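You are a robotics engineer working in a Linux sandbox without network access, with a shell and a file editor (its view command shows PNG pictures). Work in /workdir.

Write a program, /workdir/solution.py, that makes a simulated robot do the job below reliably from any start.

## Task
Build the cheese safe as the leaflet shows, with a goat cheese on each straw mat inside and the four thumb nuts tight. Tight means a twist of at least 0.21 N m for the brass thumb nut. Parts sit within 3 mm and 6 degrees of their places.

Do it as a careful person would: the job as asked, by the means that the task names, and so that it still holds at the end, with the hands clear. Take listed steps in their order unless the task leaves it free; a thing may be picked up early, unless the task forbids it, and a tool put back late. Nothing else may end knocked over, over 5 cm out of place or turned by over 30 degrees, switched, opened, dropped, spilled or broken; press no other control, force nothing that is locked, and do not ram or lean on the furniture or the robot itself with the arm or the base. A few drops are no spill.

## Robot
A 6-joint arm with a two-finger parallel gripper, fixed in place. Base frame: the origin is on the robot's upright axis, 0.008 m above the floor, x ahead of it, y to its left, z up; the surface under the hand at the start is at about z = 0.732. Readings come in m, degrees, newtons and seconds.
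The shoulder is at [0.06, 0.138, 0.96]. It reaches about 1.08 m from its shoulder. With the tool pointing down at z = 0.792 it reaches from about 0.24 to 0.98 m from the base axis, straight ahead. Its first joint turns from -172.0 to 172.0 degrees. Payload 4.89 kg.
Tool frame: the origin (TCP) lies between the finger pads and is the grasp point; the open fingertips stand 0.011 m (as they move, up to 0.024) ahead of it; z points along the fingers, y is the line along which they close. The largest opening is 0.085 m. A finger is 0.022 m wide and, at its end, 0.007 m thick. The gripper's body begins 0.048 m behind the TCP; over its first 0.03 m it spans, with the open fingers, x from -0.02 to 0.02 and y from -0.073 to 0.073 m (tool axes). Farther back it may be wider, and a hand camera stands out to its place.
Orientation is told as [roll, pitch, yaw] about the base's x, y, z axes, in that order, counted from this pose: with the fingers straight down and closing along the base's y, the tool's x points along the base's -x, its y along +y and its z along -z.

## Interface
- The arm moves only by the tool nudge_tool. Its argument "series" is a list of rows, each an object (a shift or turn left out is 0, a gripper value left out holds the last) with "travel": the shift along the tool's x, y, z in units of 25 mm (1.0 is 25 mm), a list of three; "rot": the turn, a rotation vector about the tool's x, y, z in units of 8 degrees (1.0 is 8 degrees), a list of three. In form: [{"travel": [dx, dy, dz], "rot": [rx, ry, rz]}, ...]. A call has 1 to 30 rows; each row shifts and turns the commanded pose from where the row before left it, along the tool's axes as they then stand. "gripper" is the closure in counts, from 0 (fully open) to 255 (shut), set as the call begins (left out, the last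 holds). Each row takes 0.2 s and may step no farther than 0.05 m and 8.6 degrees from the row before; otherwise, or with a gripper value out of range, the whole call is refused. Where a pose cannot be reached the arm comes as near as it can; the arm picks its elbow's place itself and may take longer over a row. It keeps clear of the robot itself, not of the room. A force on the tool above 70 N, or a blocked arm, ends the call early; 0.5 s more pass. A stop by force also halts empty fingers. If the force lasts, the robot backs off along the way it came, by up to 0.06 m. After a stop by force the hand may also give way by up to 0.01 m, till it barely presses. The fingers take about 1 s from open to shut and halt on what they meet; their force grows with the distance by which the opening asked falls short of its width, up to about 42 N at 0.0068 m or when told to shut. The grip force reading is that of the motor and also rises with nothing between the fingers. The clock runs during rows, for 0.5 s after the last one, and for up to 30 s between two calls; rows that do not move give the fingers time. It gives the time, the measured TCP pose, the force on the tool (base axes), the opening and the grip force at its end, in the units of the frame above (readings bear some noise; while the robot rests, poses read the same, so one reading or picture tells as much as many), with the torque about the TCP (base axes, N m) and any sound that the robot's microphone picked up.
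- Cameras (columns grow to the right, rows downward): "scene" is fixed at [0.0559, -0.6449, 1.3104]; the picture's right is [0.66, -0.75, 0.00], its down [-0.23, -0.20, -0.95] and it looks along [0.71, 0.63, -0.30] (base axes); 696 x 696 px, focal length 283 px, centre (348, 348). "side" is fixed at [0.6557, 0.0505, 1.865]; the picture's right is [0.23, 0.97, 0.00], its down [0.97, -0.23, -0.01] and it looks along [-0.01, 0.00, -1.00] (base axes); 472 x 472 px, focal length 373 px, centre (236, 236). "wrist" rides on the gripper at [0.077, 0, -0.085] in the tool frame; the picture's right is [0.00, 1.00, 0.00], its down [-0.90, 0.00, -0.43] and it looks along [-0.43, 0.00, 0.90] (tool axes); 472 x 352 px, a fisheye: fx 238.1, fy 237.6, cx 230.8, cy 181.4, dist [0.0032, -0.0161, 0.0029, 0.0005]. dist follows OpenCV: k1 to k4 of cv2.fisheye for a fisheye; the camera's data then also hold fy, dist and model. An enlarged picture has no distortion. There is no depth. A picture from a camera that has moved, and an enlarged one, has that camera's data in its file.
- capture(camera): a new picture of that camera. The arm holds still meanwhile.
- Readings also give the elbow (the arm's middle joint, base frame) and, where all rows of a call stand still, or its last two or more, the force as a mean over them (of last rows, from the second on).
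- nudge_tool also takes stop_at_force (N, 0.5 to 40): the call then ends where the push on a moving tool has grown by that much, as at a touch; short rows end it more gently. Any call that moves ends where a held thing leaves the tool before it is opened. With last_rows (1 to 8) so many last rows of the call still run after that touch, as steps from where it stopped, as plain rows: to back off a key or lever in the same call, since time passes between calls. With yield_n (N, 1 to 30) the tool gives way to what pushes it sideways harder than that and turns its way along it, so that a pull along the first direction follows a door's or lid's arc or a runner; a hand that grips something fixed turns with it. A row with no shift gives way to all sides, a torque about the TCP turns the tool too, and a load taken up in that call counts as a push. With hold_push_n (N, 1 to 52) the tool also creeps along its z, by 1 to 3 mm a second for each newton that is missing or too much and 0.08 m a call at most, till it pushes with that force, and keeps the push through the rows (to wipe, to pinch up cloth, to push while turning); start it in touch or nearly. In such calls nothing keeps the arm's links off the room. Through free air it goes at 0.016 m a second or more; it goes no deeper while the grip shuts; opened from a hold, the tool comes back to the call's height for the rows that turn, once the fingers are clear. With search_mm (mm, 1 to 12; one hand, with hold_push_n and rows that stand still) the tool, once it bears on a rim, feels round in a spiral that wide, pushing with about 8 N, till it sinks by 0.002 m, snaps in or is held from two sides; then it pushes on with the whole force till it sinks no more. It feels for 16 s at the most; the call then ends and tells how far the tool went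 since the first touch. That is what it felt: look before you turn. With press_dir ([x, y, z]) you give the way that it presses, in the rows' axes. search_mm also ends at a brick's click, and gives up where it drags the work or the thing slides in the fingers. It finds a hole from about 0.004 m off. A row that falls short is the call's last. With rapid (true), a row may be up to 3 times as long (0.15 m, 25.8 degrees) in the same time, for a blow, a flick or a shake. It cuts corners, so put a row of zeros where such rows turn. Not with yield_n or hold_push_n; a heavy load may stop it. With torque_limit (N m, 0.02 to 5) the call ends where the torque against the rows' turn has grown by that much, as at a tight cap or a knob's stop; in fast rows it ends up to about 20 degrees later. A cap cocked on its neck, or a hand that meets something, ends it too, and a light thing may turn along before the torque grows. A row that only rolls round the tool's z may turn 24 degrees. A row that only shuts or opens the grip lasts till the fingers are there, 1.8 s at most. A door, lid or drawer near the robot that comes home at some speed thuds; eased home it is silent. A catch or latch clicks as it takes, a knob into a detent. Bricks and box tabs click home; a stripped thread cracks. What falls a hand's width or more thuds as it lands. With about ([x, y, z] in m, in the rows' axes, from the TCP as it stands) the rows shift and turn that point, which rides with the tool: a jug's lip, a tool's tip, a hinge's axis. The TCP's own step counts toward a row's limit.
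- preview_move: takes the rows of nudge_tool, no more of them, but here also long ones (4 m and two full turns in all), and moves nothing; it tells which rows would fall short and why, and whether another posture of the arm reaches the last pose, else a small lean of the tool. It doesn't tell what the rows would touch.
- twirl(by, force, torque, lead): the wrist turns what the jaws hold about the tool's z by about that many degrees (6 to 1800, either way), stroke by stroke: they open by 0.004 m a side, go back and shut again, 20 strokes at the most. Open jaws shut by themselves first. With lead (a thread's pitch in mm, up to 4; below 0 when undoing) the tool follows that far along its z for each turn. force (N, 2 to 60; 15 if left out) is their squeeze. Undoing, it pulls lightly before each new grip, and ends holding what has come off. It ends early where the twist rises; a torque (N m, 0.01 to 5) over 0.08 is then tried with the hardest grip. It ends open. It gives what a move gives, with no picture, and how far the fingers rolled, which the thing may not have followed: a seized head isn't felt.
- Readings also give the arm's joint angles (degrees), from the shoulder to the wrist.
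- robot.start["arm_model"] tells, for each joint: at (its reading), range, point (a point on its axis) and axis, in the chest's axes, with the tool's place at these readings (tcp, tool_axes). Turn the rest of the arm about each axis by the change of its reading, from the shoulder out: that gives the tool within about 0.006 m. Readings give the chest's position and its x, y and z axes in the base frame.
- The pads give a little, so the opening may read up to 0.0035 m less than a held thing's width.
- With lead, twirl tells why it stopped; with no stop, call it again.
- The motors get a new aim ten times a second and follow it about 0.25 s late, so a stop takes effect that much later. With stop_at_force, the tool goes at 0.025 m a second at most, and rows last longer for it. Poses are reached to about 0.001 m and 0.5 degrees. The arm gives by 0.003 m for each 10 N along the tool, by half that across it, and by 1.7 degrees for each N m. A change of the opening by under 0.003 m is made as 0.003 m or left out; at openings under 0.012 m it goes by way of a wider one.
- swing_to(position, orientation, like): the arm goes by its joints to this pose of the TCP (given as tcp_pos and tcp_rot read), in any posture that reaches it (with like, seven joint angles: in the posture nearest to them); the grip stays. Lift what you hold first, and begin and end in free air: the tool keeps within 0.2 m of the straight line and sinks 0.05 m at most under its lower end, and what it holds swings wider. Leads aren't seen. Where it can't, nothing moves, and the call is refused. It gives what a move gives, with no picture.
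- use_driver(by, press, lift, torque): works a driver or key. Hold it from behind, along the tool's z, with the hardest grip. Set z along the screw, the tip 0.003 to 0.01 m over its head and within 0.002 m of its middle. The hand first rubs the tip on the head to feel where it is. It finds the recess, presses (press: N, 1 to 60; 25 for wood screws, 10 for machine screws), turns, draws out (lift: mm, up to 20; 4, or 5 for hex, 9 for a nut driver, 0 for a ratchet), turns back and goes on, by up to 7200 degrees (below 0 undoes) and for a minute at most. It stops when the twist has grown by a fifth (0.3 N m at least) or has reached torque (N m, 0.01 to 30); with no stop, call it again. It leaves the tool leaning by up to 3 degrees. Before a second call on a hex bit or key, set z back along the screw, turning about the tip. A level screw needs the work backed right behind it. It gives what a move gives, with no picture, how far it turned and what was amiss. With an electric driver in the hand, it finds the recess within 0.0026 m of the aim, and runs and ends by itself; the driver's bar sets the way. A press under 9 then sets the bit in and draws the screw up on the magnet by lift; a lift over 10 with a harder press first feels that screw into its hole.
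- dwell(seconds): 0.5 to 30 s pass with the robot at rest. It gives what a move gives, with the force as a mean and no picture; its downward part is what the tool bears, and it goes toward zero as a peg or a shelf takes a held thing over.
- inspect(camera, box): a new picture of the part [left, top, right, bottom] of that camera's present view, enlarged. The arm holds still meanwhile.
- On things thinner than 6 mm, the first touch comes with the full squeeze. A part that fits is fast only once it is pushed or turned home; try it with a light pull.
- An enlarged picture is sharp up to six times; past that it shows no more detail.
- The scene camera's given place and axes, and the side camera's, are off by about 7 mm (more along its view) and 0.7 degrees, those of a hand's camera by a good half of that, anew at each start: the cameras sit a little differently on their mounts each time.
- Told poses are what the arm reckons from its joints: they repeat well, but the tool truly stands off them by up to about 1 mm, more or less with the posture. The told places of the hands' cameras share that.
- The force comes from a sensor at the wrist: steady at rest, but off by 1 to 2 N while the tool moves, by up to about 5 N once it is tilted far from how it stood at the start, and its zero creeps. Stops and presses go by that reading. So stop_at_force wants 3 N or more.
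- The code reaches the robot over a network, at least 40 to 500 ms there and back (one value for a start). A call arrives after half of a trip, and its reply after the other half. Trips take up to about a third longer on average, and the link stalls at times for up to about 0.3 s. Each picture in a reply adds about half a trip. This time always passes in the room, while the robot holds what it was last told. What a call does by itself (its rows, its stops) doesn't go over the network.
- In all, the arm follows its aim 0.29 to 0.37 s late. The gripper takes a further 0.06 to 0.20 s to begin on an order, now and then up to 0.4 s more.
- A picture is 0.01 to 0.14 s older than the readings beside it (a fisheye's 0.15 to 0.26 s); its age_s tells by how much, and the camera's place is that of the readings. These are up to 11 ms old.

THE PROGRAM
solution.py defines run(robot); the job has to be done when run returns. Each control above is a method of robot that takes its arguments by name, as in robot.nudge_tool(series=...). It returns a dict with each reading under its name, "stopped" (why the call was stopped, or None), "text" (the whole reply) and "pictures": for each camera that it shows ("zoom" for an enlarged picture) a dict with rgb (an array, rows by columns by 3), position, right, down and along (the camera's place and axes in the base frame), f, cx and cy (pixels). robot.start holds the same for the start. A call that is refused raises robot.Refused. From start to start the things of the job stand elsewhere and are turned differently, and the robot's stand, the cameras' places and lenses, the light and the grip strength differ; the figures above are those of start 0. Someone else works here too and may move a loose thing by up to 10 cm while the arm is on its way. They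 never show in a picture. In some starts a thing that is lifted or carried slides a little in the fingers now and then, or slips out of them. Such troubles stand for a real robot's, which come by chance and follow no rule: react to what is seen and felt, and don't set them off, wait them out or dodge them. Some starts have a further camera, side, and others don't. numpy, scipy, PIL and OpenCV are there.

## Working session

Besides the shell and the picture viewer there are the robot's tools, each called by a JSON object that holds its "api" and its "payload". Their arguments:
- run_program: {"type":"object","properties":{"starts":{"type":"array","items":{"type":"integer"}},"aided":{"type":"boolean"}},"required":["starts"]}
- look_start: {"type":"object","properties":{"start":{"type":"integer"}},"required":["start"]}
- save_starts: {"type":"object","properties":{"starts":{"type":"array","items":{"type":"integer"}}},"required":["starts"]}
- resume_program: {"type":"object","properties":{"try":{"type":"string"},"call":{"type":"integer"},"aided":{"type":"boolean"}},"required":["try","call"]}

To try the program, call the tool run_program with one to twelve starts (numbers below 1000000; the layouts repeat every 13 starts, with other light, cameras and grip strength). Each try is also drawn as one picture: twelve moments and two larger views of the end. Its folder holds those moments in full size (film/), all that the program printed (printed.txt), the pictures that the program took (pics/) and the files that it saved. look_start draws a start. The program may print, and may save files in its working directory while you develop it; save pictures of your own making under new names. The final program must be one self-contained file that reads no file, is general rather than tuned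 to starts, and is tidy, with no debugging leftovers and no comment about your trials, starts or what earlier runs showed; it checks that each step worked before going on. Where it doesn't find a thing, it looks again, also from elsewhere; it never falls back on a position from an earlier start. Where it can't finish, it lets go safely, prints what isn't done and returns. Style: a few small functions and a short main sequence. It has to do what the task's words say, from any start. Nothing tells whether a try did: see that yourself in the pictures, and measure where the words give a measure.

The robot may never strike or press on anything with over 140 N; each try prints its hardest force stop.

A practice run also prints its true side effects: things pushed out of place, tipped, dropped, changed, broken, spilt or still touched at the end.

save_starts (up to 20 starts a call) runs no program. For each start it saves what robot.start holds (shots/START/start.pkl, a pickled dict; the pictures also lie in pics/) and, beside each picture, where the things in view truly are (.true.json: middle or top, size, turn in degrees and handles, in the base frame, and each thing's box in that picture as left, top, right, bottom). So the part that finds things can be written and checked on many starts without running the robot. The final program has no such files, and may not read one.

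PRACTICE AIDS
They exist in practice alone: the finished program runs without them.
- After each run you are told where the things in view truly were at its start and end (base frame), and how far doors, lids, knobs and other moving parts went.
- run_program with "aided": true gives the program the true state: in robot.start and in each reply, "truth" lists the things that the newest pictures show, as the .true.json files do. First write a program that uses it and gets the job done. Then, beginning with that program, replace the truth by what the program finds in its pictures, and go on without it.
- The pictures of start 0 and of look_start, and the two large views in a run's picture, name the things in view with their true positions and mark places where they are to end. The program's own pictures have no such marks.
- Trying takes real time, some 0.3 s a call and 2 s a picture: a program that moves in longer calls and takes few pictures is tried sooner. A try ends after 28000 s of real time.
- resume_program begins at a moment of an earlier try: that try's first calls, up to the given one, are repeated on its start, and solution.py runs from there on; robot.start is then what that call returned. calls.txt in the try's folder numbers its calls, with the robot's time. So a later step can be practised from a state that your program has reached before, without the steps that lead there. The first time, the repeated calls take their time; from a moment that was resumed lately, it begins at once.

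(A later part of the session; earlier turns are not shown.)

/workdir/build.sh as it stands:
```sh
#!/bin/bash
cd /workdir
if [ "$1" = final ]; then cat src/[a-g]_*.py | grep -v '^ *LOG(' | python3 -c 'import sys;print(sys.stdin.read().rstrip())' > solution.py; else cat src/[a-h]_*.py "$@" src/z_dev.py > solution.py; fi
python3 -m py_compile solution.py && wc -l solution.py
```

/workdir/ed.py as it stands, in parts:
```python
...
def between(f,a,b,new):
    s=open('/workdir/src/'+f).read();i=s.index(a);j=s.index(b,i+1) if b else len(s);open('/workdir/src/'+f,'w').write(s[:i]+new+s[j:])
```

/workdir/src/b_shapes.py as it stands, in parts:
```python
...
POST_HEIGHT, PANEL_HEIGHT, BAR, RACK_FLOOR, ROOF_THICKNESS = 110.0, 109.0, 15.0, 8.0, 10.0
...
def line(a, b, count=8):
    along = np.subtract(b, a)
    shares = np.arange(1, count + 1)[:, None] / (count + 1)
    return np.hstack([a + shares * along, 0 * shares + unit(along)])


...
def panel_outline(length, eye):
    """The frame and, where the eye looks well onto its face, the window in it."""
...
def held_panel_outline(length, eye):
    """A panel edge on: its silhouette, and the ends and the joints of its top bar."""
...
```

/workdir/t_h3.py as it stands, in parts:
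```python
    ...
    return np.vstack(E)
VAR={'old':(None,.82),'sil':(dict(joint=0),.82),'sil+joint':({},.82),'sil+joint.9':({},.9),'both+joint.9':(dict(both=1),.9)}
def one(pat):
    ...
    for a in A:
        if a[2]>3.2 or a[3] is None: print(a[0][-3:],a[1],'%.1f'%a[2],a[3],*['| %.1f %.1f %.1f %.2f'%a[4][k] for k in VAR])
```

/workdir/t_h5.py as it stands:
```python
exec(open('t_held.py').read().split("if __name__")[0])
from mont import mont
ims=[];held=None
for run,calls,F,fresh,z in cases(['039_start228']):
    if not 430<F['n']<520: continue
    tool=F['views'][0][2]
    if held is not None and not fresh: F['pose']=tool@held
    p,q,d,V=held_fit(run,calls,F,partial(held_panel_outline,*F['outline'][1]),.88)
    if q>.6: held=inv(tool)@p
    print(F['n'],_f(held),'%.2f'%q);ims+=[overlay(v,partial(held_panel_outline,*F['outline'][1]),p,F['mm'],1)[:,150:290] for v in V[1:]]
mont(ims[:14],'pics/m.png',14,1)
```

View /workdir/pics/m.png

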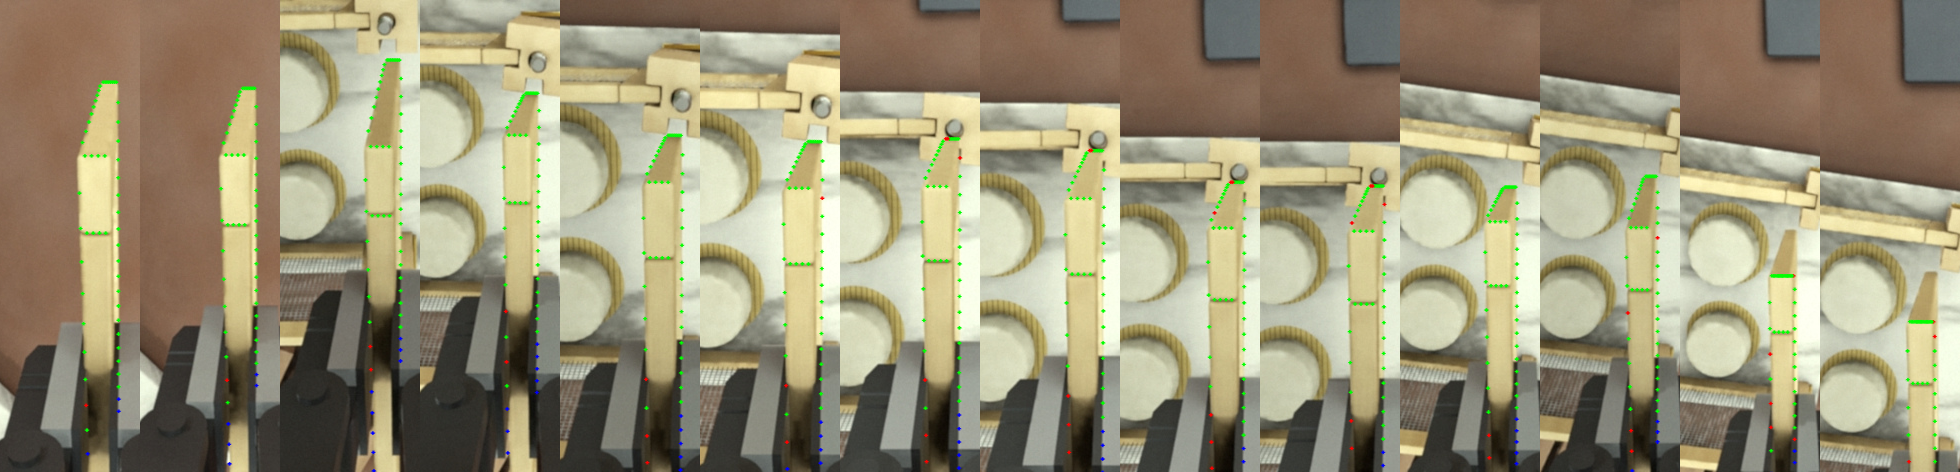

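```bash
cd /workdir && python3 - <<'E'
from ed import *
between('b_shapes.py','def held_panel_outline(length, eye):','def roof_outline','''def held_panel_outline(length, eye):
    """A panel edge on: its silhouette, and the ends and the joints of its top bar.
    With neither end wall in view its swing cannot be told, and next to nothing counts."""
    if eye[2] < 40:
        return panel_outline(length, eye)
    end, foot = np.copysign(length / 2, eye[0]), -PANEL_HEIGHT
    edges = [line([end, -3, foot], [end, 3, foot])]
    for side in (1, -1) if abs(eye[0]) > length / 2 + 4 else ():
        x, y, z = side * length / 2, side * 3.0, foot * (side * eye[1] > 3)
        edges += [line([x, y, z], [-x, y, z], 21), line([x, -y, 0], [x, y, 0], 4),
                  line([x - side * BAR, -y, 0], [x - side * BAR, y, 0], 4)]
        if z == 0:
            edges.append(line([end, y, 0], [end, y, foot], 9))
    return np.vstack(edges)


''')
E
python3 t_h5.py | tail -8; python3 - <<'E'
s=open('/workdir/t_h3.py').read()
s=s.replace("VAR={'old':(None,.82),'sil':(dict(joint=0),.82),'sil+joint':({},.82),'sil+joint.9':({},.9),'both+joint.9':(dict(both=1),.9)}","edge_on=held_panel_outline;VAR={'old':(None,.82),'new':({},.88)}").replace("if a[2]>3.2 or a[3] is None","if abs(a[4]['new'][0])>1.5 or abs(a[4]['new'][2])>2.5")
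open('/workdir/t_h3b.py','w').write(s)
E
python3 t_h3b.py
```

```text
484 (-19.8 -0.4 3.5 | -179.8 3.2 -179.8) 0.96
486 (-19.4 -0.0 0.9 | -179.9 3.2 -179.8) 0.89
488 (-19.6 -0.3 3.0 | -179.8 3.3 -179.7) 0.97
497 (-18.3 -0.5 1.7 | -179.7 6.8 -179.9) 0.93
499 (-18.1 -0.6 1.2 | -179.7 6.8 -179.8) 0.93
508 (-15.2 -0.5 -5.8 | -179.8 10.9 -179.6) 0.94
513 (-15.0 -0.3 -5.9 | -179.8 10.8 -179.7) 0.97
515 (-16.1 -0.4 -1.5 | -179.7 10.7 -179.9) 0.97
old zerr 0.63 +- 1.24 max 4.4 x mean 0.19 sd 1.07 y sd 0.32 q [0.83 0.85 0.93]
new zerr 0.42 +- 1.12 max 4.2 x mean 0.20 sd 1.07 y sd 0.32 q [0.88 0.9  0.94]
204 319 0.8 -0.12 | 0.9 -0.1 3.9 0.93 | 0.9 -0.1 3.4 0.96
204 351 0.8 0.38 | 3.6 -0.2 1.1 0.97 | 3.5 -0.2 1.8 0.95
213 223 0.6 -2.9 | 0.3 -0.0 1.6 0.96 | 3.8 0.0 2.9 0.90
213 361 0.5 None | -3.3 0.4 -4.8 0.85 | -3.0 -0.0 -3.0 0.91
213 429 0.5 None | 2.5 -0.5 -1.0 0.89 | 4.9 -0.3 0.8 0.92
215 217 0.9 -0.55 | -0.4 -0.4 0.1 0.87 | -1.0 0.5 4.5 0.94
221 253 3.1 -3.15 | 1.4 0.1 1.3 0.96 | 1.6 -0.3 0.3 0.91
222 297 4.2 0.32 | 2.7 0.3 0.3 0.85 | 2.7 0.2 0.1 0.94
228 446 5.2 None | -0.5 0.3 -2.7 0.93 | -2.4 -0.1 9.5 0.98
229 332 1.8 None | 2.0 -0.5 28.6 0.95 | 2.5 -0.4 23.7 0.92
229 399 1.0 1.16 | 4.6 0.3 0.7 0.89 | 4.6 0.2 1.4 0.98
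229 452 1.4 -2.41 | 1.8 -0.1 3.6 0.97 | 1.8 -0.1 3.6 0.97
230 277 1.0 -3.18 | 0.2 0.1 2.8 0.96 | 0.3 0.0 2.7 0.89
230 309 0.9 None | 1.7 -0.2 5.0 0.95 | 1.8 -0.2 4.7 0.93
233 222 1.6 None | -0.6 1.1 25.1 0.83 | 0.1 1.1 24.8 0.93
233 288 0.6 2.37 | 4.8 0.7 0.3 0.88 | 4.6 0.4 1.8 0.93
```

```bash
cd /workdir && python3 rec.py '039_*' | cut -c1-125
```

```text
== 039_start222
403 TROUBLE the thumb nut is not as it seemed (478 373 813|0 0 30)
444 TROUBLE a part slipped out of the fingers (560 400 916|0 0 30)
462 examine thumb nut (582 358 743|-180 0 180) 1.00 
472 examine thumb nut (583 358 743|-180 0 180) 1.00 
472 plan 402 (573 357 772|-180 30 -174) (6 0 30|0 -30 180) 26 (597 327 756|94 90 0)
485 put (2 0 0|0 0 0) F[0.6 0.9 1.8] 
497 examine thumb nut (596 327 755|-90 81 177) 0.83 
497 plan 287 (596 324 773|180 30 -93) (5 0 17|-180 60 -180) 26 (522 241 760|0 0 77)
510 put (0 0 -1|0 0 0) F[-1.7 -1.9 -0.8] 
522 examine thumb nut (521 241 760|0 0 -90) 1.00 
522 plan 25 (521 241 773|-180 0 -161) (0 0 13|180 0 180) 26 False
547 plan 189 (803 27 773|-180 15 -30) (0 0 13|180 -15 180) 26 (522 241 760|0 0 -13)
562 put (1 0 -1|0 0 0) F[-0.1 -0.4 -0.1] 
574 examine thumb nut (521 241 760|0 0 -14) 1.00 
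574 plan 24 (521 241 773|180 0 -155) (0 0 13|180 0 180) 26 False
== 039_start223
== 039_start224
== 039_start225
== 039_start226
== 039_start227
421 plan 187 (570 183 771|-180 15 -180) (0 0 13|180 -15 180) 27 (550 227 759|0 0 -39)
435 put (0 -1 -1|0 0 0) F[0.1 1.3 0. ] 
447 examine thumb nut (550 227 758|0 1 -39) 1.00 
447 plan 23 (550 227 771|180 -1 -175) (0 0 13|180 0 180) 27 False
== 039_start228
70 TROUBLE a part slipped out of the fingers (704 341 938|0 0 42)
88 examine cheese (720 336 770|0 0 -151) 0.99 
102 examine cheese (720 336 741|-180 0 -134) 0.99 
102 plan 16 (720 336 770|-180 0 -121) (0 0 -1|-180 0 -180) 47 False
110 TROUBLE a part slipped out of the fingers (720 335 794|0 -1 58)
128 examine cheese (719 336 740|-180 0 156) 0.98 
142 examine cheese (719 336 770|-1 0 -99) 0.99 
142 plan 17 (719 336 769|180 -1 -127) (0 0 -1|-180 0 -180) 47 False
385 TROUBLE a part slipped out of the fingers (556 604 1012|0 0 72)
403 examine long panel (545 598 767|90 0 88) 0.83 
423 examine long panel (545 598 767|90 0 89) 0.83 
423 plan 255 (446 581 776|-125 0 -91) (-19 0 4|180 0 180) 21 (374 367 842|0 0 60)
431 levered 0.0056 [-0.4 -3.1 2.3] 
439 put (0 1 11|0 0 0) F[-1.6 -1.2 0.1] 
439 plan 1 (362 346 848|180 0 -120) (-23 0 -4|180 0 180) 6 False
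508 TROUBLE the long panel is not seen in the hand (489 396 985|-2 -14 100)
517 put (0 1 25|0 0 0) F[-1.3 -0.9 1.5] 
538 seek base (540 411 758|0 0 90) 0.7389380530973452
554 examine long panel (489 653 765|-179 -1 73) 0.52 
570 examine long panel (497 691 848|-2 0 73) 0.91 
578 examine long panel (497 691 848|-2 0 73) 0.90 
578 plan 2 (490 669 844|-178 0 -107) (-23 0 -4|-180 0 -180) 6 False
764 TROUBLE a part slipped out of the fingers (626 347 954|0 0 6)
782 examine thumb nut (703 392 757|29 32 62) 0.99 
792 examine thumb nut (703 392 757|24 35 54) 0.99 
792 plan 199 (711 394 772|180 -27 -164) (0 0 17|-180 -15 -180) 23 (685 167 757|0 0 -13)
804 put (-1 1 -1|0 0 0) F[-0.5 -1.1 1.1] 
816 examine thumb nut (683 169 756|0 0 -30) 1.00 
816 plan 30 (683 169 773|180 0 172) (0 0 17|180 0 180) 23 False
== 039_start229
125 TROUBLE a part slipped out of the fingers (575 192 1017|0 0 85)
143 examine post (576 192 766|-180 0 134) 0.94 
155 examine post (576 192 872|0 0 44) 0.94 
155 plan 5 (576 192 865|180 0 -136) (0 0 -6|-180 0 -180) 25 False
226 TROUBLE a part slipped out of the fingers (700 361 1016|0 0 78)
244 examine post (687 421 754|90 0 -121) 0.99 
260 examine post (687 421 755|90 0 -121) 0.99 
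260 plan 227 (776 367 771|180 -15 149) (-6 0 15|180 75 0) 25 (502 444 848|0 0 165)
274 put (0 0 0|0 0 0) F[-2. 2.4 2.5] 
288 examine post (502 444 848|0 0 163) 1.00 
288 plan 2 (502 444 841|180 0 163) (0 0 -6|180 0 0) 25 False
424 TROUBLE the long panel is not as it seemed (778 484 890|0 0 71)
442 examine long panel (784 507 855|1 0 71) 0.79 
442 plan 2 (776 484 850|179 0 -109) (-24 0 -5|180 0 180) 6 False
482 TROUBLE a part slipped out of the fingers (734 -18 966|0 0 22)
500 examine roof (748 -57 752|0 0 14) 0.95 
520 examine roof (748 -57 752|0 0 14) 0.96 
520 plan 3 (748 -57 782|-180 0 -166) (0 0 30|180 0 180) 13 False
529 TROUBLE a part slipped out of the fingers (716 46 966|0 0 36)
547 examine roof (740 -28 752|0 0 20) 0.95 
567 examine roof (740 -28 752|0 0 20) 0.96 
567 plan 3 (740 -28 782|-180 0 -160) (0 0 30|180 0 180) 13 False
653 TROUBLE a part slipped out of the fingers (523 -56 962|0 0 -87)
671 examine thumb nut (442 -44 743|180 0 -180) 1.00 
681 examine thumb nut (442 -44 743|-180 0 -180) 1.00 
681 plan 417 (438 -35 771|-180 30 117) (6 0 30|0 -30 180) 24 (745 -50 756|-104 90 0)
694 put (2 0 0|0 0 0) F[ 0.4 -0.1 -1.7] 
706 examine thumb nut (746 -49 755|-91 83 14) 0.78 
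706 plan 237 (744 -40 772|180 30 105) (0 0 20|-180 60 -180) 24 (747 -58 760|0 0 -76)
719 put (0 0 -2|0 0 0) F[1.5 0.2 0. ] 
731 examine thumb nut (747 -58 758|0 -1 150) 1.00 
731 plan 29 (748 -58 775|180 -1 160) (0 0 17|180 0 180) 24 False
769 TROUBLE a part slipped out of the fingers (471 359 798|0 0 33)
787 examine thumb nut (475 359 759|0 0 76) 1.00 
797 examine thumb nut (475 359 759|0 0 76) 1.00 
797 plan 28 (475 359 776|180 0 -148) (0 0 17|-180 0 -180) 24 False
== 039_start230
65 TROUBLE the cheese is not as it seemed (481 88 812|0 0 -26)
84 TROUBLE a part slipped out of the fingers (403 136 947|0 0 56)
102 examine cheese (401 137 770|1 0 -100) 1.00 
116 examine cheese (401 137 770|0 0 152) 1.00 
116 plan 12 (401 137 768|180 0 -107) (0 0 -2|-180 0 -180) 50 False
== 039_start231
40 TROUBLE the cheese is not as it seemed (478 108 814|0 0 0)
== 039_start232
== 039_start233
392 plan 189 (546 286 760|180 15 -180) (0 0 13|180 -15 180) 26 (496 215 748|0 0 0)
405 put (1 0 -1|0 0 0) F[-0.7 -0.6 -0.1] 
417 examine thumb nut (496 215 748|0 0 150) 1.00 
417 plan 25 (496 215 761|-180 0 -176) (0 0 13|-180 0 -180) 26 False
468 plan 194 (835 255 760|180 15 -30) (0 0 13|180 -15 180) 26 (532 415 748|0 0 -3)
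477 TROUBLE a part slipped out of the fingers (835 256 785|0 -15 144)
495 examine thumb nut (840 231 744|88 86 19) 0.91 
505 examine thumb nut (840 231 744|88 83 19) 0.89 
505 plan 247 (845 218 758|180 -45 111) (0 0 20|180 -45 180) 26 (532 415 748|0 0 -3)
519 put (0 -1 -1|0 0 0) F[-0.2 -2. -0.7] 
531 examine thumb nut (530 415 748|0 1 0) 1.00 
531 plan 25 (530 415 761|180 -1 171) (0 0 13|180 0 180) 26 False
```

```bash
cd /workdir && ./build.sh
```

```text
1799 solution.py
```

{"api": "run_program", "payload": {"starts": [234,235,236,237,238,239,240,241,242,243,244,245]}}

```text
start 234: the program ran to its end; ended at 2013 s after 562 calls; force stops 0; side effects: none; picture: runs/040_start234/film.png
truly, at the start (base frame, m): grooved post middle [0.694, 0.184, 0.783], turned -77.0 degrees; grooved post middle [0.644, 0.231, 0.783], turned 15.0 degrees; grooved post middle [0.799, 0.265, 0.783], turned 162.0 degrees; grooved post middle [0.674, 0.327, 0.783], turned 65.0 degrees; short mesh panel middle [0.853, 0.19, 0.79], turned -87.0 degrees; short mesh panel middle [0.893, 0.192, 0.79], turned -87.0 degrees; long mesh panel middle [0.932, 0.194, 0.79], turned -87.0 degrees; long mesh panel middle [0.971, 0.196, 0.79], turned -87.0 degrees; round goat cheese middle [0.657, -0.241, 0.754], turned 119.0 degrees; round goat cheese middle [0.531, -0.236, 0.746], turned -97.0 degrees; cheese safe roof middle [0.834, -0.308, 0.75], turned 170.0 degrees; brass thumb nut middle [0.515, -0.056, 0.739], turned 79.0 degrees; brass thumb nut middle [0.597, 0.088, 0.739], turned 79.0 degrees; brass thumb nut middle [0.952, -0.068, 0.739], turned 68.0 degrees; brass thumb nut middle [0.959, 0.063, 0.739], turned -148.0 degrees; cheese slate middle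 [0.669, -0.238, 0.735], turned -119.0 degrees
truly, at the end (base frame, m): grooved post middle [0.715, -0.078, 0.8], turned -12.0 degrees; grooved post middle [0.752, 0.077, 0.8], turned -103.0 degrees; grooved post middle [0.87, 0.047, 0.8], turned 167.0 degrees; grooved post middle [0.833, -0.107, 0.8], turned 76.0 degrees; short mesh panel middle [0.811, 0.062, 0.799], turned 166.0 degrees; short mesh panel middle [0.774, -0.093, 0.799], turned 167.0 degrees; long mesh panel middle [0.734, -0.001, 0.799], turned -104.0 degrees; long mesh panel middle [0.852, -0.031, 0.799], turned -104.0 degrees; round goat cheese middle [0.785, -0.05, 0.763], turned 50.0 degrees; round goat cheese middle [0.801, 0.019, 0.763], turned -76.0 degrees; cheese safe roof middle [0.793, -0.015, 0.87], turned -104.0 degrees; brass thumb nut middle [0.752, 0.076, 0.868], turned -93.0 degrees; brass thumb nut middle [0.715, -0.078, 0.868], turned -112.0 degrees; brass thumb nut middle [0.87, 0.048, 0.868], turned -166.0 degrees; brass thumb nut middle [0.833, -0.107, 0.868], turned -58.0 degrees; cheese safe base middle [0.792, -0.015, 0.8], turned -104.0 degrees
Trying again: a part slipped out of the fingers.
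Trying again: the thumb nut is not as it seemed.
The cheese safe is built.

start 235: the program ran to its end; ended at 1710 s after 491 calls; force stops 0; side effects: none; picture: runs/040_start235/film.png
truly, at the start (base frame, m): grooved post middle [0.496, 0.201, 0.798], turned -133.0 degrees; grooved post middle [0.701, 0.247, 0.798], turned -44.0 degrees; grooved post middle [0.649, 0.325, 0.798], turned 151.0 degrees; grooved post middle [0.547, 0.348, 0.798], turned 116.0 degrees; short mesh panel middle [0.824, 0.337, 0.806], turned -129.0 degrees; short mesh panel middle [0.857, 0.31, 0.806], turned -129.0 degrees; long mesh panel middle [0.89, 0.284, 0.806], turned -129.0 degrees; long mesh panel middle [0.923, 0.257, 0.806], turned -129.0 degrees; round goat cheese middle [0.89, 0.094, 0.759], turned 94.0 degrees; round goat cheese middle [0.433, -0.142, 0.759], turned -67.0 degrees; cheese safe roof middle [0.742, -0.191, 0.763], turned 152.0 degrees; brass thumb nut middle [0.478, 0.373, 0.751], turned 109.0 degrees; brass thumb nut middle [0.548, 0.281, 0.751], turned -64.0 degrees; brass thumb nut middle [0.801, 0.029, 0.751], turned -78.0 degrees; brass thumb nut middle [0.448, 0.1, 0.751], turned 158.0 degrees; cheese slate middle [0.545, -0.093, 0.746], turned -103.0 degrees
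truly, at the end (base frame, m): grooved post middle [0.631, 0.197, 0.817], turned -103.0 degrees; grooved post middle [0.76, 0.166, 0.817], turned 167.0 degrees; grooved post middle [0.721, -0.001, 0.817], turned 77.0 degrees; grooved post middle [0.592, 0.029, 0.817], turned -13.0 degrees; short mesh panel middle [0.696, 0.181, 0.816], turned 167.0 degrees; short mesh panel middle [0.656, 0.014, 0.816], turned 167.0 degrees; long mesh panel middle [0.612, 0.112, 0.816], turned -103.0 degrees; long mesh panel middle [0.74, 0.082, 0.816], turned -103.0 degrees; round goat cheese middle [0.667, 0.06, 0.777], turned -170.0 degrees; round goat cheese middle [0.685, 0.135, 0.777], turned -63.0 degrees; cheese safe roof middle [0.677, 0.097, 0.892], turned -103.0 degrees; brass thumb nut middle [0.592, 0.029, 0.891], turned 125.0 degrees; brass thumb nut middle [0.72, -0.001, 0.891], turned -13.0 degrees; brass thumb nut middle [0.759, 0.166, 0.891], turned 134.0 degrees; brass thumb nut middle [0.632, 0.196, 0.891], turned -148.0 degrees; cheese safe base middle [0.676, 0.098, 0.817], turned -103.0 degrees
The cheese safe is built.

start 236: the program ran to its end; ended at 1788 s after 561 calls; force stops 0; side effects: none; picture: runs/040_start236/film.png
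truly, at the start (base frame, m): grooved post middle [0.487, 0.536, 0.798], turned -95.0 degrees; grooved post middle [0.398, 0.589, 0.798], turned 29.0 degrees; grooved post middle [0.326, 0.537, 0.798], turned -147.0 degrees; grooved post middle [0.542, 0.787, 0.798], turned 89.0 degrees; short mesh panel middle [0.574, 0.593, 0.805], turned -64.0 degrees; short mesh panel middle [0.61, 0.611, 0.805], turned -64.0 degrees; long mesh panel middle [0.647, 0.629, 0.805], turned -64.0 degrees; long mesh panel middle [0.684, 0.648, 0.805], turned -64.0 degrees; round goat cheese middle [0.397, 0.408, 0.759], turned -149.0 degrees; round goat cheese middle [0.386, 0.16, 0.759], turned 16.0 degrees; cheese safe roof middle [0.758, 0.14, 0.763], turned -157.0 degrees; brass thumb nut middle [0.268, 0.528, 0.752], turned 138.0 degrees; brass thumb nut middle [0.412, 0.497, 0.752], turned 109.0 degrees; brass thumb nut middle [0.733, 0.431, 0.752], turned 50.0 degrees; brass thumb nut middle [0.812, 0.436, 0.752], turned -27.0 degrees
truly, at the end (base frame, m): grooved post middle [0.649, 0.315, 0.815], turned 96.0 degrees; grooved post middle [0.522, 0.3, 0.815], turned 6.0 degrees; grooved post middle [0.504, 0.467, 0.815], turned -84.0 degrees; grooved post middle [0.631, 0.481, 0.815], turned -174.0 degrees; short mesh panel middle [0.567, 0.474, 0.815], turned -174.0 degrees; short mesh panel middle [0.587, 0.308, 0.815], turned -174.0 degrees; long mesh panel middle [0.513, 0.385, 0.815], turned -84.0 degrees; long mesh panel middle [0.641, 0.399, 0.815], turned -84.0 degrees; round goat cheese middle [0.58, 0.355, 0.777], turned -74.0 degrees; round goat cheese middle [0.572, 0.428, 0.777], turned 22.0 degrees; cheese safe roof middle [0.577, 0.392, 0.889], turned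 -84.0 degrees; brass thumb nut middle [0.504, 0.467, 0.887], turned -174.0 degrees; brass thumb nut middle [0.522, 0.301, 0.887], turned 151.0 degrees; brass thumb nut middle [0.649, 0.315, 0.887], turned -30.0 degrees; brass thumb nut middle [0.631, 0.481, 0.887], turned 15.0 degrees; cheese safe base middle [0.576, 0.391, 0.816], turned -84.0 degrees
Trying again: a part slipped out of the fingers.
Trying again: a part slipped out of the fingers.
The cheese safe is built.

start 237: the program ran to its end; ended at 2451 s after 779 calls; force stops 0; side effects: none; picture: runs/040_start237/film.png
truly, at the start (base frame, m): grooved post middle [0.515, 0.444, 0.797], turned -56.0 degrees; grooved post middle [0.428, 0.454, 0.797], turned 28.0 degrees; grooved post middle [0.384, 0.519, 0.797], turned -171.0 degrees; grooved post middle [0.463, 0.565, 0.797], turned 102.0 degrees; short mesh panel middle [0.597, 0.501, 0.805], turned -72.0 degrees; short mesh panel middle [0.638, 0.514, 0.805], turned -72.0 degrees; long mesh panel middle [0.68, 0.527, 0.805], turned -72.0 degrees; long mesh panel middle [0.721, 0.541, 0.805], turned -72.0 degrees; round goat cheese middle [0.455, 0.042, 0.757], turned 120.0 degrees; round goat cheese middle [0.337, 0.171, 0.757], turned -42.0 degrees; cheese safe roof middle [0.73, -0.068, 0.761], turned -81.0 degrees; brass thumb nut middle [0.775, 0.347, 0.749], turned 168.0 degrees; brass thumb nut middle [0.403, 0.308, 0.749], turned -175.0 degrees; brass thumb nut middle [0.429, 0.243, 0.749], turned 12.0 degrees; brass thumb nut middle [0.782, 0.26, 0.749], turned 31.0 degrees; cheese slate middle [0.547, 0.068, 0.744], turned -85.0 degrees
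truly, at the end (base frame, m): grooved post middle [0.686, 0.208, 0.816], turned 96.0 degrees; grooved post middle [0.535, 0.372, 0.816], turned -82.0 degrees; grooved post middle [0.552, 0.195, 0.816], turned 95.0 degrees; grooved post middle [0.67, 0.385, 0.816], turned -83.0 degrees; short mesh panel middle [0.603, 0.379, 0.815], turned -175.0 degrees; short mesh panel middle [0.619, 0.201, 0.815], turned -174.0 degrees; long mesh panel middle [0.544, 0.283, 0.815], turned -85.0 degrees; long mesh panel middle [0.679, 0.296, 0.815], turned -85.0 degrees; round goat cheese middle [0.607, 0.33, 0.775], turned 123.0 degrees; round goat cheese middle [0.615, 0.251, 0.775], turned 30.0 degrees; cheese safe roof middle [0.611, 0.29, 0.894], turned 96.0 degrees; brass thumb nut middle [0.687, 0.209, 0.892], turned 18.0 degrees; brass thumb nut middle [0.552, 0.195, 0.892], turned 163.0 degrees; brass thumb nut middle [0.535, 0.372, 0.892], turned -15.0 degrees; brass thumb nut middle [0.67, 0.385, 0.892], turned 7.0 degrees; panel stand middle [0.659, 0.521, 0.753], turned -72.0 degrees
Trying again: a part slipped out of the fingers.
Trying again: a part slipped out of the fingers.
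Trying again: a part slipped out of the fingers.
Trying again: the thumb nut is not as it seemed.
The cheese safe is built.

start 238: the program ran to its end; ended at 1647 s after 478 calls; force stops 0; side effects: none; picture: runs/040_start238/film.png
truly, at the start (base frame, m): grooved post middle [0.441, 0.425, 0.789], turned -99.0 degrees; grooved post middle [0.523, 0.482, 0.789], turned 1.0 degrees; grooved post middle [0.508, 0.554, 0.789], turned -142.0 degrees; grooved post middle [0.591, 0.584, 0.789], turned 92.0 degrees; short mesh panel middle [0.676, 0.616, 0.796], turned -121.0 degrees; short mesh panel middle [0.713, 0.595, 0.796], turned -121.0 degrees; long mesh panel middle [0.749, 0.573, 0.796], turned -121.0 degrees; long mesh panel middle [0.785, 0.551, 0.796], turned -121.0 degrees; round goat cheese middle [0.418, 0.318, 0.75], turned 57.0 degrees; round goat cheese middle [0.442, 0.026, 0.75], turned -7.0 degrees; cheese safe roof middle [0.778, 0.007, 0.754], turned 13.0 degrees; brass thumb nut middle [0.775, 0.432, 0.742], turned -126.0 degrees; brass thumb nut middle [0.444, 0.628, 0.742], turned -22.0 degrees; brass thumb nut middle [0.409, 0.471, 0.742], turned 178.0 degrees; brass thumb nut middle [0.382, 0.185, 0.742], turned -15.0 degrees
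truly, at the end (base frame, m): grooved post middle [0.566, 0.404, 0.807], turned -89.0 degrees; grooved post middle [0.572, 0.233, 0.807], turned 2.0 degrees; grooved post middle [0.704, 0.238, 0.807], turned 92.0 degrees; grooved post middle [0.698, 0.41, 0.807], turned -178.0 degrees; short mesh panel middle [0.633, 0.407, 0.807], turned -177.0 degrees; short mesh panel middle [0.638, 0.235, 0.807], turned -178.0 degrees; long mesh panel middle [0.568, 0.319, 0.807], turned -88.0 degrees; long mesh panel middle [0.701, 0.323, 0.807], turned -88.0 degrees; round goat cheese middle [0.633, 0.36, 0.768], turned 28.0 degrees; round goat cheese middle [0.635, 0.283, 0.768], turned 46.0 degrees; cheese safe roof middle [0.635, 0.321, 0.883], turned 92.0 degrees; brass thumb nut middle [0.697, 0.41, 0.881], turned -114.0 degrees; brass thumb nut middle [0.703, 0.238, 0.881], turned -91.0 degrees; brass thumb nut middle [0.572, 0.234, 0.881], turned 137.0 degrees; brass thumb nut middle [0.566, 0.405, 0.881], turned -27.0 degrees; cheese safe base middle [0.635, 0.322, 0.808], turned -88.0 degrees
Trying again: the cheese is not as it seemed.
The cheese safe is built.

start 239: the program ran to its end; ended at 1760 s after 513 calls; force stops 0; side effects: none; picture: runs/040_start239/film.png
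truly, at the start (base frame, m): grooved post middle [0.729, 0.148, 0.797], turned -101.0 degrees; grooved post middle [0.65, 0.213, 0.797], turned -39.0 degrees; grooved post middle [0.802, 0.172, 0.797], turned 161.0 degrees; grooved post middle [0.767, 0.392, 0.797], turned 78.0 degrees; short mesh panel middle [0.898, 0.252, 0.804], turned -123.0 degrees; short mesh panel middle [0.933, 0.229, 0.804], turned -123.0 degrees; long mesh panel middle [0.967, 0.207, 0.804], turned -123.0 degrees; long mesh panel middle [1.002, 0.184, 0.804], turned -123.0 degrees; round goat cheese middle [0.589, 0.132, 0.758], turned 31.0 degrees; round goat cheese middle [0.529, 0.002, 0.758], turned -151.0 degrees; cheese safe roof middle [0.877, -0.284, 0.762], turned -92.0 degrees; brass thumb nut middle [0.915, -0.123, 0.751], turned -169.0 degrees; brass thumb nut middle [0.634, 0.295, 0.751], turned 171.0 degrees; brass thumb nut middle [0.776, 0.258, 0.751], turned -115.0 degrees; brass thumb nut middle [0.546, -0.196, 0.751], turned 80.0 degrees; cheese safe base middle [0.768, -0.004, 0.815], turned -103.0 degrees
truly, at the end (base frame, m): grooved post middle [0.685, -0.071, 0.814], turned -13.0 degrees; grooved post middle [0.725, 0.093, 0.814], turned -100.0 degrees; grooved post middle [0.81, -0.101, 0.814], turned 76.0 degrees; grooved post middle [0.85, 0.062, 0.814], turned 167.0 degrees; short mesh panel middle [0.788, 0.078, 0.814], turned 166.0 degrees; short mesh panel middle [0.748, -0.086, 0.814], turned 166.0 degrees; long mesh panel middle [0.706, 0.011, 0.814], turned -104.0 degrees; long mesh panel middle [0.83, -0.019, 0.814], turned 76.0 degrees; round goat cheese middle [0.759, -0.04, 0.776], turned 98.0 degrees; round goat cheese middle [0.776,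 0.032, 0.776], turned -147.0 degrees; cheese safe roof middle [0.767, -0.004, 0.889], turned 76.0 degrees; brass thumb nut middle [0.85, 0.063, 0.887], turned -30.0 degrees; brass thumb nut middle [0.685, -0.07, 0.887], turned -40.0 degrees; brass thumb nut middle [0.81, -0.101, 0.887], turned 57.0 degrees; brass thumb nut middle [0.725, 0.093, 0.887], turned -80.0 degrees; cheese safe base middle [0.767, -0.004, 0.815], turned -104.0 degrees
Trying again: a part slipped out of the fingers.
The cheese safe is built.

start 240: the program ran to its end; ended at 1715 s after 485 calls; force stops 0; side effects: none; picture: runs/040_start240/film.png
truly, at the start (base frame, m): grooved post middle [0.526, 0.13, 0.799], turned -135.0 degrees; grooved post middle [0.606, 0.253, 0.799], turned -10.0 degrees; grooved post middle [0.523, 0.368, 0.799], turned 139.0 degrees; grooved post middle [0.629, 0.394, 0.799], turned 62.0 degrees; short mesh panel middle [0.696, 0.328, 0.806], turned -105.0 degrees; short mesh panel middle [0.738, 0.316, 0.806], turned -105.0 degrees; long mesh panel middle [0.781, 0.304, 0.806], turned -105.0 degrees; long mesh panel middle [0.823, 0.293, 0.806], turned -105.0 degrees; round goat cheese middle [0.864, 0.035, 0.758], turned 144.0 degrees; round goat cheese middle [0.447, -0.235, 0.758], turned -150.0 degrees; cheese safe roof middle [0.742, -0.26, 0.762], turned 159.0 degrees; brass thumb nut middle [0.865, 0.226, 0.75], turned 141.0 degrees; brass thumb nut middle [0.493, 0.201, 0.75], turned 125.0 degrees; brass thumb nut middle [0.486, -0.066, 0.75], turned 4.0 degrees; brass thumb nut middle [0.573, 0.183, 0.75], turned 79.0 degrees; cheese safe base middle [0.677, 0.061, 0.818], turned -104.0 degrees
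truly, at the end (base frame, m): grooved post middle [0.633, 0.165, 0.817], turned -105.0 degrees; grooved post middle [0.72, -0.042, 0.817], turned 75.0 degrees; grooved post middle [0.588, -0.008, 0.817], turned -15.0 degrees; grooved post middle [0.765, 0.13, 0.817], turned 165.0 degrees; short mesh panel middle [0.7, 0.147, 0.817], turned 165.0 degrees; short mesh panel middle [0.654, -0.025, 0.817], turned 165.0 degrees; long mesh panel middle [0.61, 0.079, 0.817], turned -104.0 degrees; long mesh panel middle [0.743, 0.044, 0.817], turned -105.0 degrees; round goat cheese middle [0.665, 0.022, 0.777], turned -150.0 degrees; round goat cheese middle [0.686, 0.099, 0.777], turned -123.0 degrees; cheese safe roof middle [0.676, 0.062, 0.896], turned -104.0 degrees; brass thumb nut middle [0.765, 0.13, 0.894], turned 31.0 degrees; brass thumb nut middle [0.588, -0.008, 0.894], turned -8.0 degrees; brass thumb nut middle [0.633, 0.164, 0.894], turned -97.0 degrees; brass thumb nut middle [0.72, -0.042, 0.894], turned -95.0 degrees; cheese safe base middle [0.676, 0.061, 0.818], turned -105.0 degrees
The cheese safe is built.

start 241: the program ran to its end; ended at 1551 s after 460 calls; force stops 0; side effects: none; picture: runs/040_start241/film.png
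truly, at the start (base frame, m): grooved post middle [0.419, 0.469, 0.791], turned -57.0 degrees; grooved post middle [0.35, 0.568, 0.791], turned 2.0 degrees; grooved post middle [0.367, 0.615, 0.791], turned -174.0 degrees; grooved post middle [0.38, 0.701, 0.791], turned 68.0 degrees; short mesh panel middle [0.489, 0.652, 0.798], turned -107.0 degrees; short mesh panel middle [0.526, 0.64, 0.798], turned -107.0 degrees; long mesh panel middle [0.563, 0.628, 0.798], turned -107.0 degrees; long mesh panel middle [0.6, 0.617, 0.798], turned -107.0 degrees; round goat cheese middle [0.72, 0.339, 0.755], turned 45.0 degrees; round goat cheese middle [0.377, 0.209, 0.755], turned -121.0 degrees; cheese safe roof middle [0.685, 0.167, 0.759], turned 77.0 degrees; brass thumb nut middle [0.318, 0.402, 0.748], turned -152.0 degrees; brass thumb nut middle [0.73, 0.554, 0.748], turned -53.0 degrees; brass thumb nut middle [0.372, 0.524, 0.748], turned 137.0 degrees; brass thumb nut middle [0.752, 0.427, 0.748], turned -51.0 degrees; cheese safe base middle [0.552, 0.402, 0.809], turned -82.0 degrees
truly, at the end (base frame, m): grooved post middle [0.482, 0.472, 0.808], turned -83.0 degrees; grooved post middle [0.502, 0.316, 0.808], turned 7.0 degrees; grooved post middle [0.622, 0.332, 0.808], turned 97.0 degrees; grooved post middle [0.601, 0.488, 0.808], turned -172.0 degrees; short mesh panel middle [0.542, 0.48, 0.808], turned -172.0 degrees; short mesh panel middle [0.562, 0.324, 0.808], turned -172.0 degrees; long mesh panel middle [0.492, 0.394, 0.808], turned -83.0 degrees; long mesh panel middle [0.612, 0.41, 0.808], turned -83.0 degrees; round goat cheese middle [0.556, 0.368, 0.772], turned 79.0 degrees; round goat cheese middle [0.547, 0.437, 0.772], turned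 -119.0 degrees; cheese safe roof middle [0.551, 0.402, 0.877], turned 98.0 degrees; brass thumb nut middle [0.482, 0.472, 0.876], turned -23.0 degrees; brass thumb nut middle [0.601, 0.488, 0.876], turned 45.0 degrees; brass thumb nut middle [0.502, 0.316, 0.876], turned -88.0 degrees; brass thumb nut middle [0.622, 0.332, 0.876], turned 46.0 degrees; cheese safe base middle [0.552, 0.402, 0.809], turned -83.0 degrees
The cheese safe is built.

start 242: the program ran to its end; ended at 1964 s after 469 calls; force stops 0; side effects: none; picture: runs/040_start242/film.png
truly, at the start (base frame, m): grooved post middle [0.502, 0.444, 0.795], turned -104.0 degrees; grooved post middle [0.454, 0.483, 0.795], turned -8.0 degrees; grooved post middle [0.534, 0.526, 0.795], turned 164.0 degrees; grooved post middle [0.523, 0.594, 0.795], turned 83.0 degrees; short mesh panel middle [0.676, 0.542, 0.802], turned -109.0 degrees; short mesh panel middle [0.714, 0.529, 0.802], turned -109.0 degrees; long mesh panel middle [0.752, 0.516, 0.802], turned -109.0 degrees; long mesh panel middle [0.79, 0.503, 0.802], turned -109.0 degrees; round goat cheese middle [0.427, 0.198, 0.758], turned -35.0 degrees; round goat cheese middle [0.371, 0.018, 0.758], turned 125.0 degrees; cheese safe roof middle [0.747, -0.058, 0.762], turned 14.0 degrees; brass thumb nut middle [0.399, 0.323, 0.751], turned -155.0 degrees; brass thumb nut middle [0.47, 0.36, 0.751], turned 14.0 degrees; brass thumb nut middle [0.524, -0.056, 0.751], turned 58.0 degrees; brass thumb nut middle [0.356, 0.189, 0.751], turned -170.0 degrees
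truly, at the end (base frame, m): grooved post middle [0.575, 0.193, 0.812], turned -5.0 degrees; grooved post middle [0.59, 0.355, 0.812], turned -95.0 degrees; grooved post middle [0.699, 0.181, 0.812], turned 85.0 degrees; grooved post middle [0.714, 0.343, 0.812], turned 175.0 degrees; short mesh panel middle [0.652, 0.349, 0.812], turned 174.0 degrees; short mesh panel middle [0.637, 0.187, 0.812], turned 175.0 degrees; long mesh panel middle [0.582, 0.273, 0.812], turned -96.0 degrees; long mesh panel middle [0.707, 0.263, 0.812], turned -95.0 degrees; round goat cheese middle [0.641, 0.232, 0.775], turned 50.0 degrees; round goat cheese middle [0.648, 0.304, 0.775], turned 58.0 degrees; cheese safe roof middle [0.644, 0.267, 0.884], turned 85.0 degrees; brass thumb nut middle [0.575, 0.193, 0.882], turned 12.0 degrees; brass thumb nut middle [0.713, 0.343, 0.882], turned -177.0 degrees; brass thumb nut middle [0.699, 0.182, 0.882], turned -9.0 degrees; brass thumb nut middle [0.59, 0.354, 0.882], turned 28.0 degrees; panel stand middle [0.733, 0.523, 0.755], turned -109.0 degrees
The cheese safe is built.

start 243: the program ran to its end; ended at 1653 s after 485 calls; force stops 0; side effects: none; picture: runs/040_start243/film.png
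truly, at the start (base frame, m): grooved post middle [0.524, 0.418, 0.793], turned -90.0 degrees; grooved post middle [0.417, 0.445, 0.793], turned -16.0 degrees; grooved post middle [0.423, 0.507, 0.793], turned 172.0 degrees; grooved post middle [0.427, 0.563, 0.793], turned 77.0 degrees; short mesh panel middle [0.577, 0.522, 0.8], turned -76.0 degrees; short mesh panel middle [0.617, 0.532, 0.8], turned -76.0 degrees; long mesh panel middle [0.657, 0.542, 0.8], turned -76.0 degrees; long mesh panel middle [0.698, 0.553, 0.8], turned -76.0 degrees; round goat cheese middle [0.387, 0.042, 0.754], turned 29.0 degrees; round goat cheese middle [0.481, 0.089, 0.758], turned -104.0 degrees; cheese safe roof middle [0.741, -0.06, 0.758], turned -142.0 degrees; brass thumb nut middle [0.469, 0.18, 0.747], turned -50.0 degrees; brass thumb nut middle [0.411, 0.184, 0.747], turned 83.0 degrees; brass thumb nut middle [0.753, 0.143, 0.747], turned -39.0 degrees; brass thumb nut middle [0.43, 0.356, 0.747], turned 124.0 degrees
truly, at the end (base frame, m): grooved post middle [0.677, 0.168, 0.811], turned 88.0 degrees; grooved post middle [0.55, 0.338, 0.811], turned -89.0 degrees; grooved post middle [0.548, 0.17, 0.811], turned -2.0 degrees; grooved post middle [0.678, 0.337, 0.811], turned 177.0 degrees; short mesh panel middle [0.614, 0.338, 0.81], turned 180.0 degrees; short mesh panel middle [0.613, 0.169, 0.81], turned 179.0 degrees; long mesh panel middle [0.55, 0.254, 0.81], turned -91.0 degrees; long mesh panel middle [0.677, 0.253, 0.81], turned -90.0 degrees; round goat cheese middle [0.614, 0.291, 0.772], turned 17.0 degrees; round goat cheese middle [0.613, 0.216, 0.772], turned -21.0 degrees; cheese safe roof middle [0.613, 0.253, 0.885], turned -90.0 degrees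; brass thumb nut middle [0.548, 0.17, 0.883], turned 21.0 degrees; brass thumb nut middle [0.55, 0.338, 0.883], turned -179.0 degrees; brass thumb nut middle [0.678, 0.337, 0.883], turned 28.0 degrees; brass thumb nut middle [0.677, 0.169, 0.883], turned -168.0 degrees; cheese safe base middle [0.613, 0.253, 0.811], turned -91.0 degrees
Trying again: the cheese is not as it seemed.
The cheese safe is built.

start 244: the program ran to its end; ended at 1537 s after 457 calls; force stops 0; side effects: none; picture: runs/040_start244/film.png
truly, at the start (base frame, m): grooved post middle [0.599, 0.362, 0.796], turned -81.0 degrees; grooved post middle [0.574, 0.42, 0.796], turned 34.0 degrees; grooved post middle [0.487, 0.489, 0.796], turned 163.0 degrees; grooved post middle [0.696, 0.67, 0.796], turned 133.0 degrees; short mesh panel middle [0.744, 0.516, 0.803], turned -94.0 degrees; short mesh panel middle [0.783, 0.513, 0.803], turned -94.0 degrees; long mesh panel middle [0.822, 0.51, 0.803], turned -94.0 degrees; long mesh panel middle [0.862, 0.507, 0.803], turned -94.0 degrees; round goat cheese middle [0.478, 0.108, 0.759], turned 166.0 degrees; round goat cheese middle [0.901, 0.316, 0.759], turned 120.0 degrees; cheese safe roof middle [0.893, -0.019, 0.763], turned -12.0 degrees; brass thumb nut middle [0.654, 0.575, 0.752], turned -105.0 degrees; brass thumb nut middle [0.507, 0.187, 0.752], turned -1.0 degrees; brass thumb nut middle [0.557, 0.358, 0.752], turned 18.0 degrees; brass thumb nut middle [0.554, 0.206, 0.752], turned 152.0 degrees; cheese slate middle [0.693, 0.045, 0.748], turned -81.0 degrees
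truly, at the end (base frame, m): grooved post middle [0.695, 0.182, 0.812], turned 9.0 degrees; grooved post middle [0.816, 0.201, 0.812], turned 99.0 degrees; grooved post middle [0.67, 0.34, 0.812], turned -81.0 degrees; grooved post middle [0.792, 0.359, 0.812], turned -171.0 degrees; short mesh panel middle [0.731, 0.349, 0.812], turned -171.0 degrees; short mesh panel middle [0.756, 0.191, 0.812], turned -171.0 degrees; long mesh panel middle [0.683, 0.26, 0.812], turned -81.0 degrees; long mesh panel middle [0.805, 0.28, 0.812], turned 99.0 degrees; round goat cheese middle [0.739, 0.305, 0.776], turned 171.0 degrees; round goat cheese middle [0.75, 0.236, 0.776], turned 21.0 degrees; cheese safe roof middle [0.743, 0.271, 0.883], turned 99.0 degrees; brass thumb nut middle [0.791, 0.359, 0.881], turned 147.0 degrees; brass thumb nut middle [0.671, 0.34, 0.881], turned -108.0 degrees; brass thumb nut middle [0.816, 0.201, 0.881], turned -90.0 degrees; brass thumb nut middle [0.696, 0.182, 0.881], turned 76.0 degrees; cheese safe base middle [0.743, 0.27, 0.813], turned -81.0 degrees
The cheese safe is built.

start 245: the program ran to its end; ended at 1980 s after 502 calls; force stops 0; side effects: none; picture: runs/040_start245/film.png
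truly, at the start (base frame, m): grooved post middle [0.705, 0.322, 0.791], turned -84.0 degrees; grooved post middle [0.619, 0.316, 0.791], turned 16.0 degrees; grooved post middle [0.563, 0.325, 0.791], turned -161.0 degrees; grooved post middle [0.724, 0.41, 0.791], turned 68.0 degrees; short mesh panel middle [0.803, 0.297, 0.799], turned -95.0 degrees; short mesh panel middle [0.847, 0.294, 0.799], turned -95.0 degrees; long mesh panel middle [0.89, 0.29, 0.799], turned -95.0 degrees; long mesh panel middle [0.933, 0.286, 0.799], turned -95.0 degrees; round goat cheese middle [0.497, 0.056, 0.751], turned 179.0 degrees; round goat cheese middle [0.644, -0.119, 0.758], turned 109.0 degrees; cheese safe roof middle [0.893, -0.217, 0.755], turned 161.0 degrees; brass thumb nut middle [0.575, 0.017, 0.743], turned 103.0 degrees; brass thumb nut middle [0.458, 0.244, 0.743], turned 13.0 degrees; brass thumb nut middle [0.702, 0.271, 0.743], turned 157.0 degrees; brass thumb nut middle [0.667, -0.234, 0.743], turned 117.0 degrees; cheese safe base middle [0.743, 0.092, 0.81], turned -94.0 degrees
truly, at the end (base frame, m): grooved post middle [0.804, -0.001, 0.809], turned 85.0 degrees; grooved post middle [0.67, 0.009, 0.809], turned -4.0 degrees; grooved post middle [0.682, 0.184, 0.809], turned -93.0 degrees; grooved post middle [0.816, 0.174, 0.809], turned 176.0 degrees; short mesh panel middle [0.749, 0.178, 0.809], turned 175.0 degrees; short mesh panel middle [0.737, 0.004, 0.809], turned 176.0 degrees; long mesh panel middle [0.677, 0.096, 0.809], turned -94.0 degrees; long mesh panel middle [0.811, 0.086, 0.809], turned 86.0 degrees; round goat cheese middle [0.746, 0.13, 0.769], turned -173.0 degrees; round goat cheese middle [0.741, 0.051, 0.769],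 turned 62.0 degrees; cheese safe roof middle [0.743, 0.091, 0.887], turned -94.0 degrees; brass thumb nut middle [0.67, 0.009, 0.885], turned 84.0 degrees; brass thumb nut middle [0.682, 0.184, 0.885], turned 20.0 degrees; brass thumb nut middle [0.816, 0.174, 0.885], turned -130.0 degrees; brass thumb nut middle [0.804, 0.0, 0.885], turned -147.0 degrees; cheese safe base middle [0.743, 0.092, 0.81], turned -94.0 degrees
The cheese safe is built.
```

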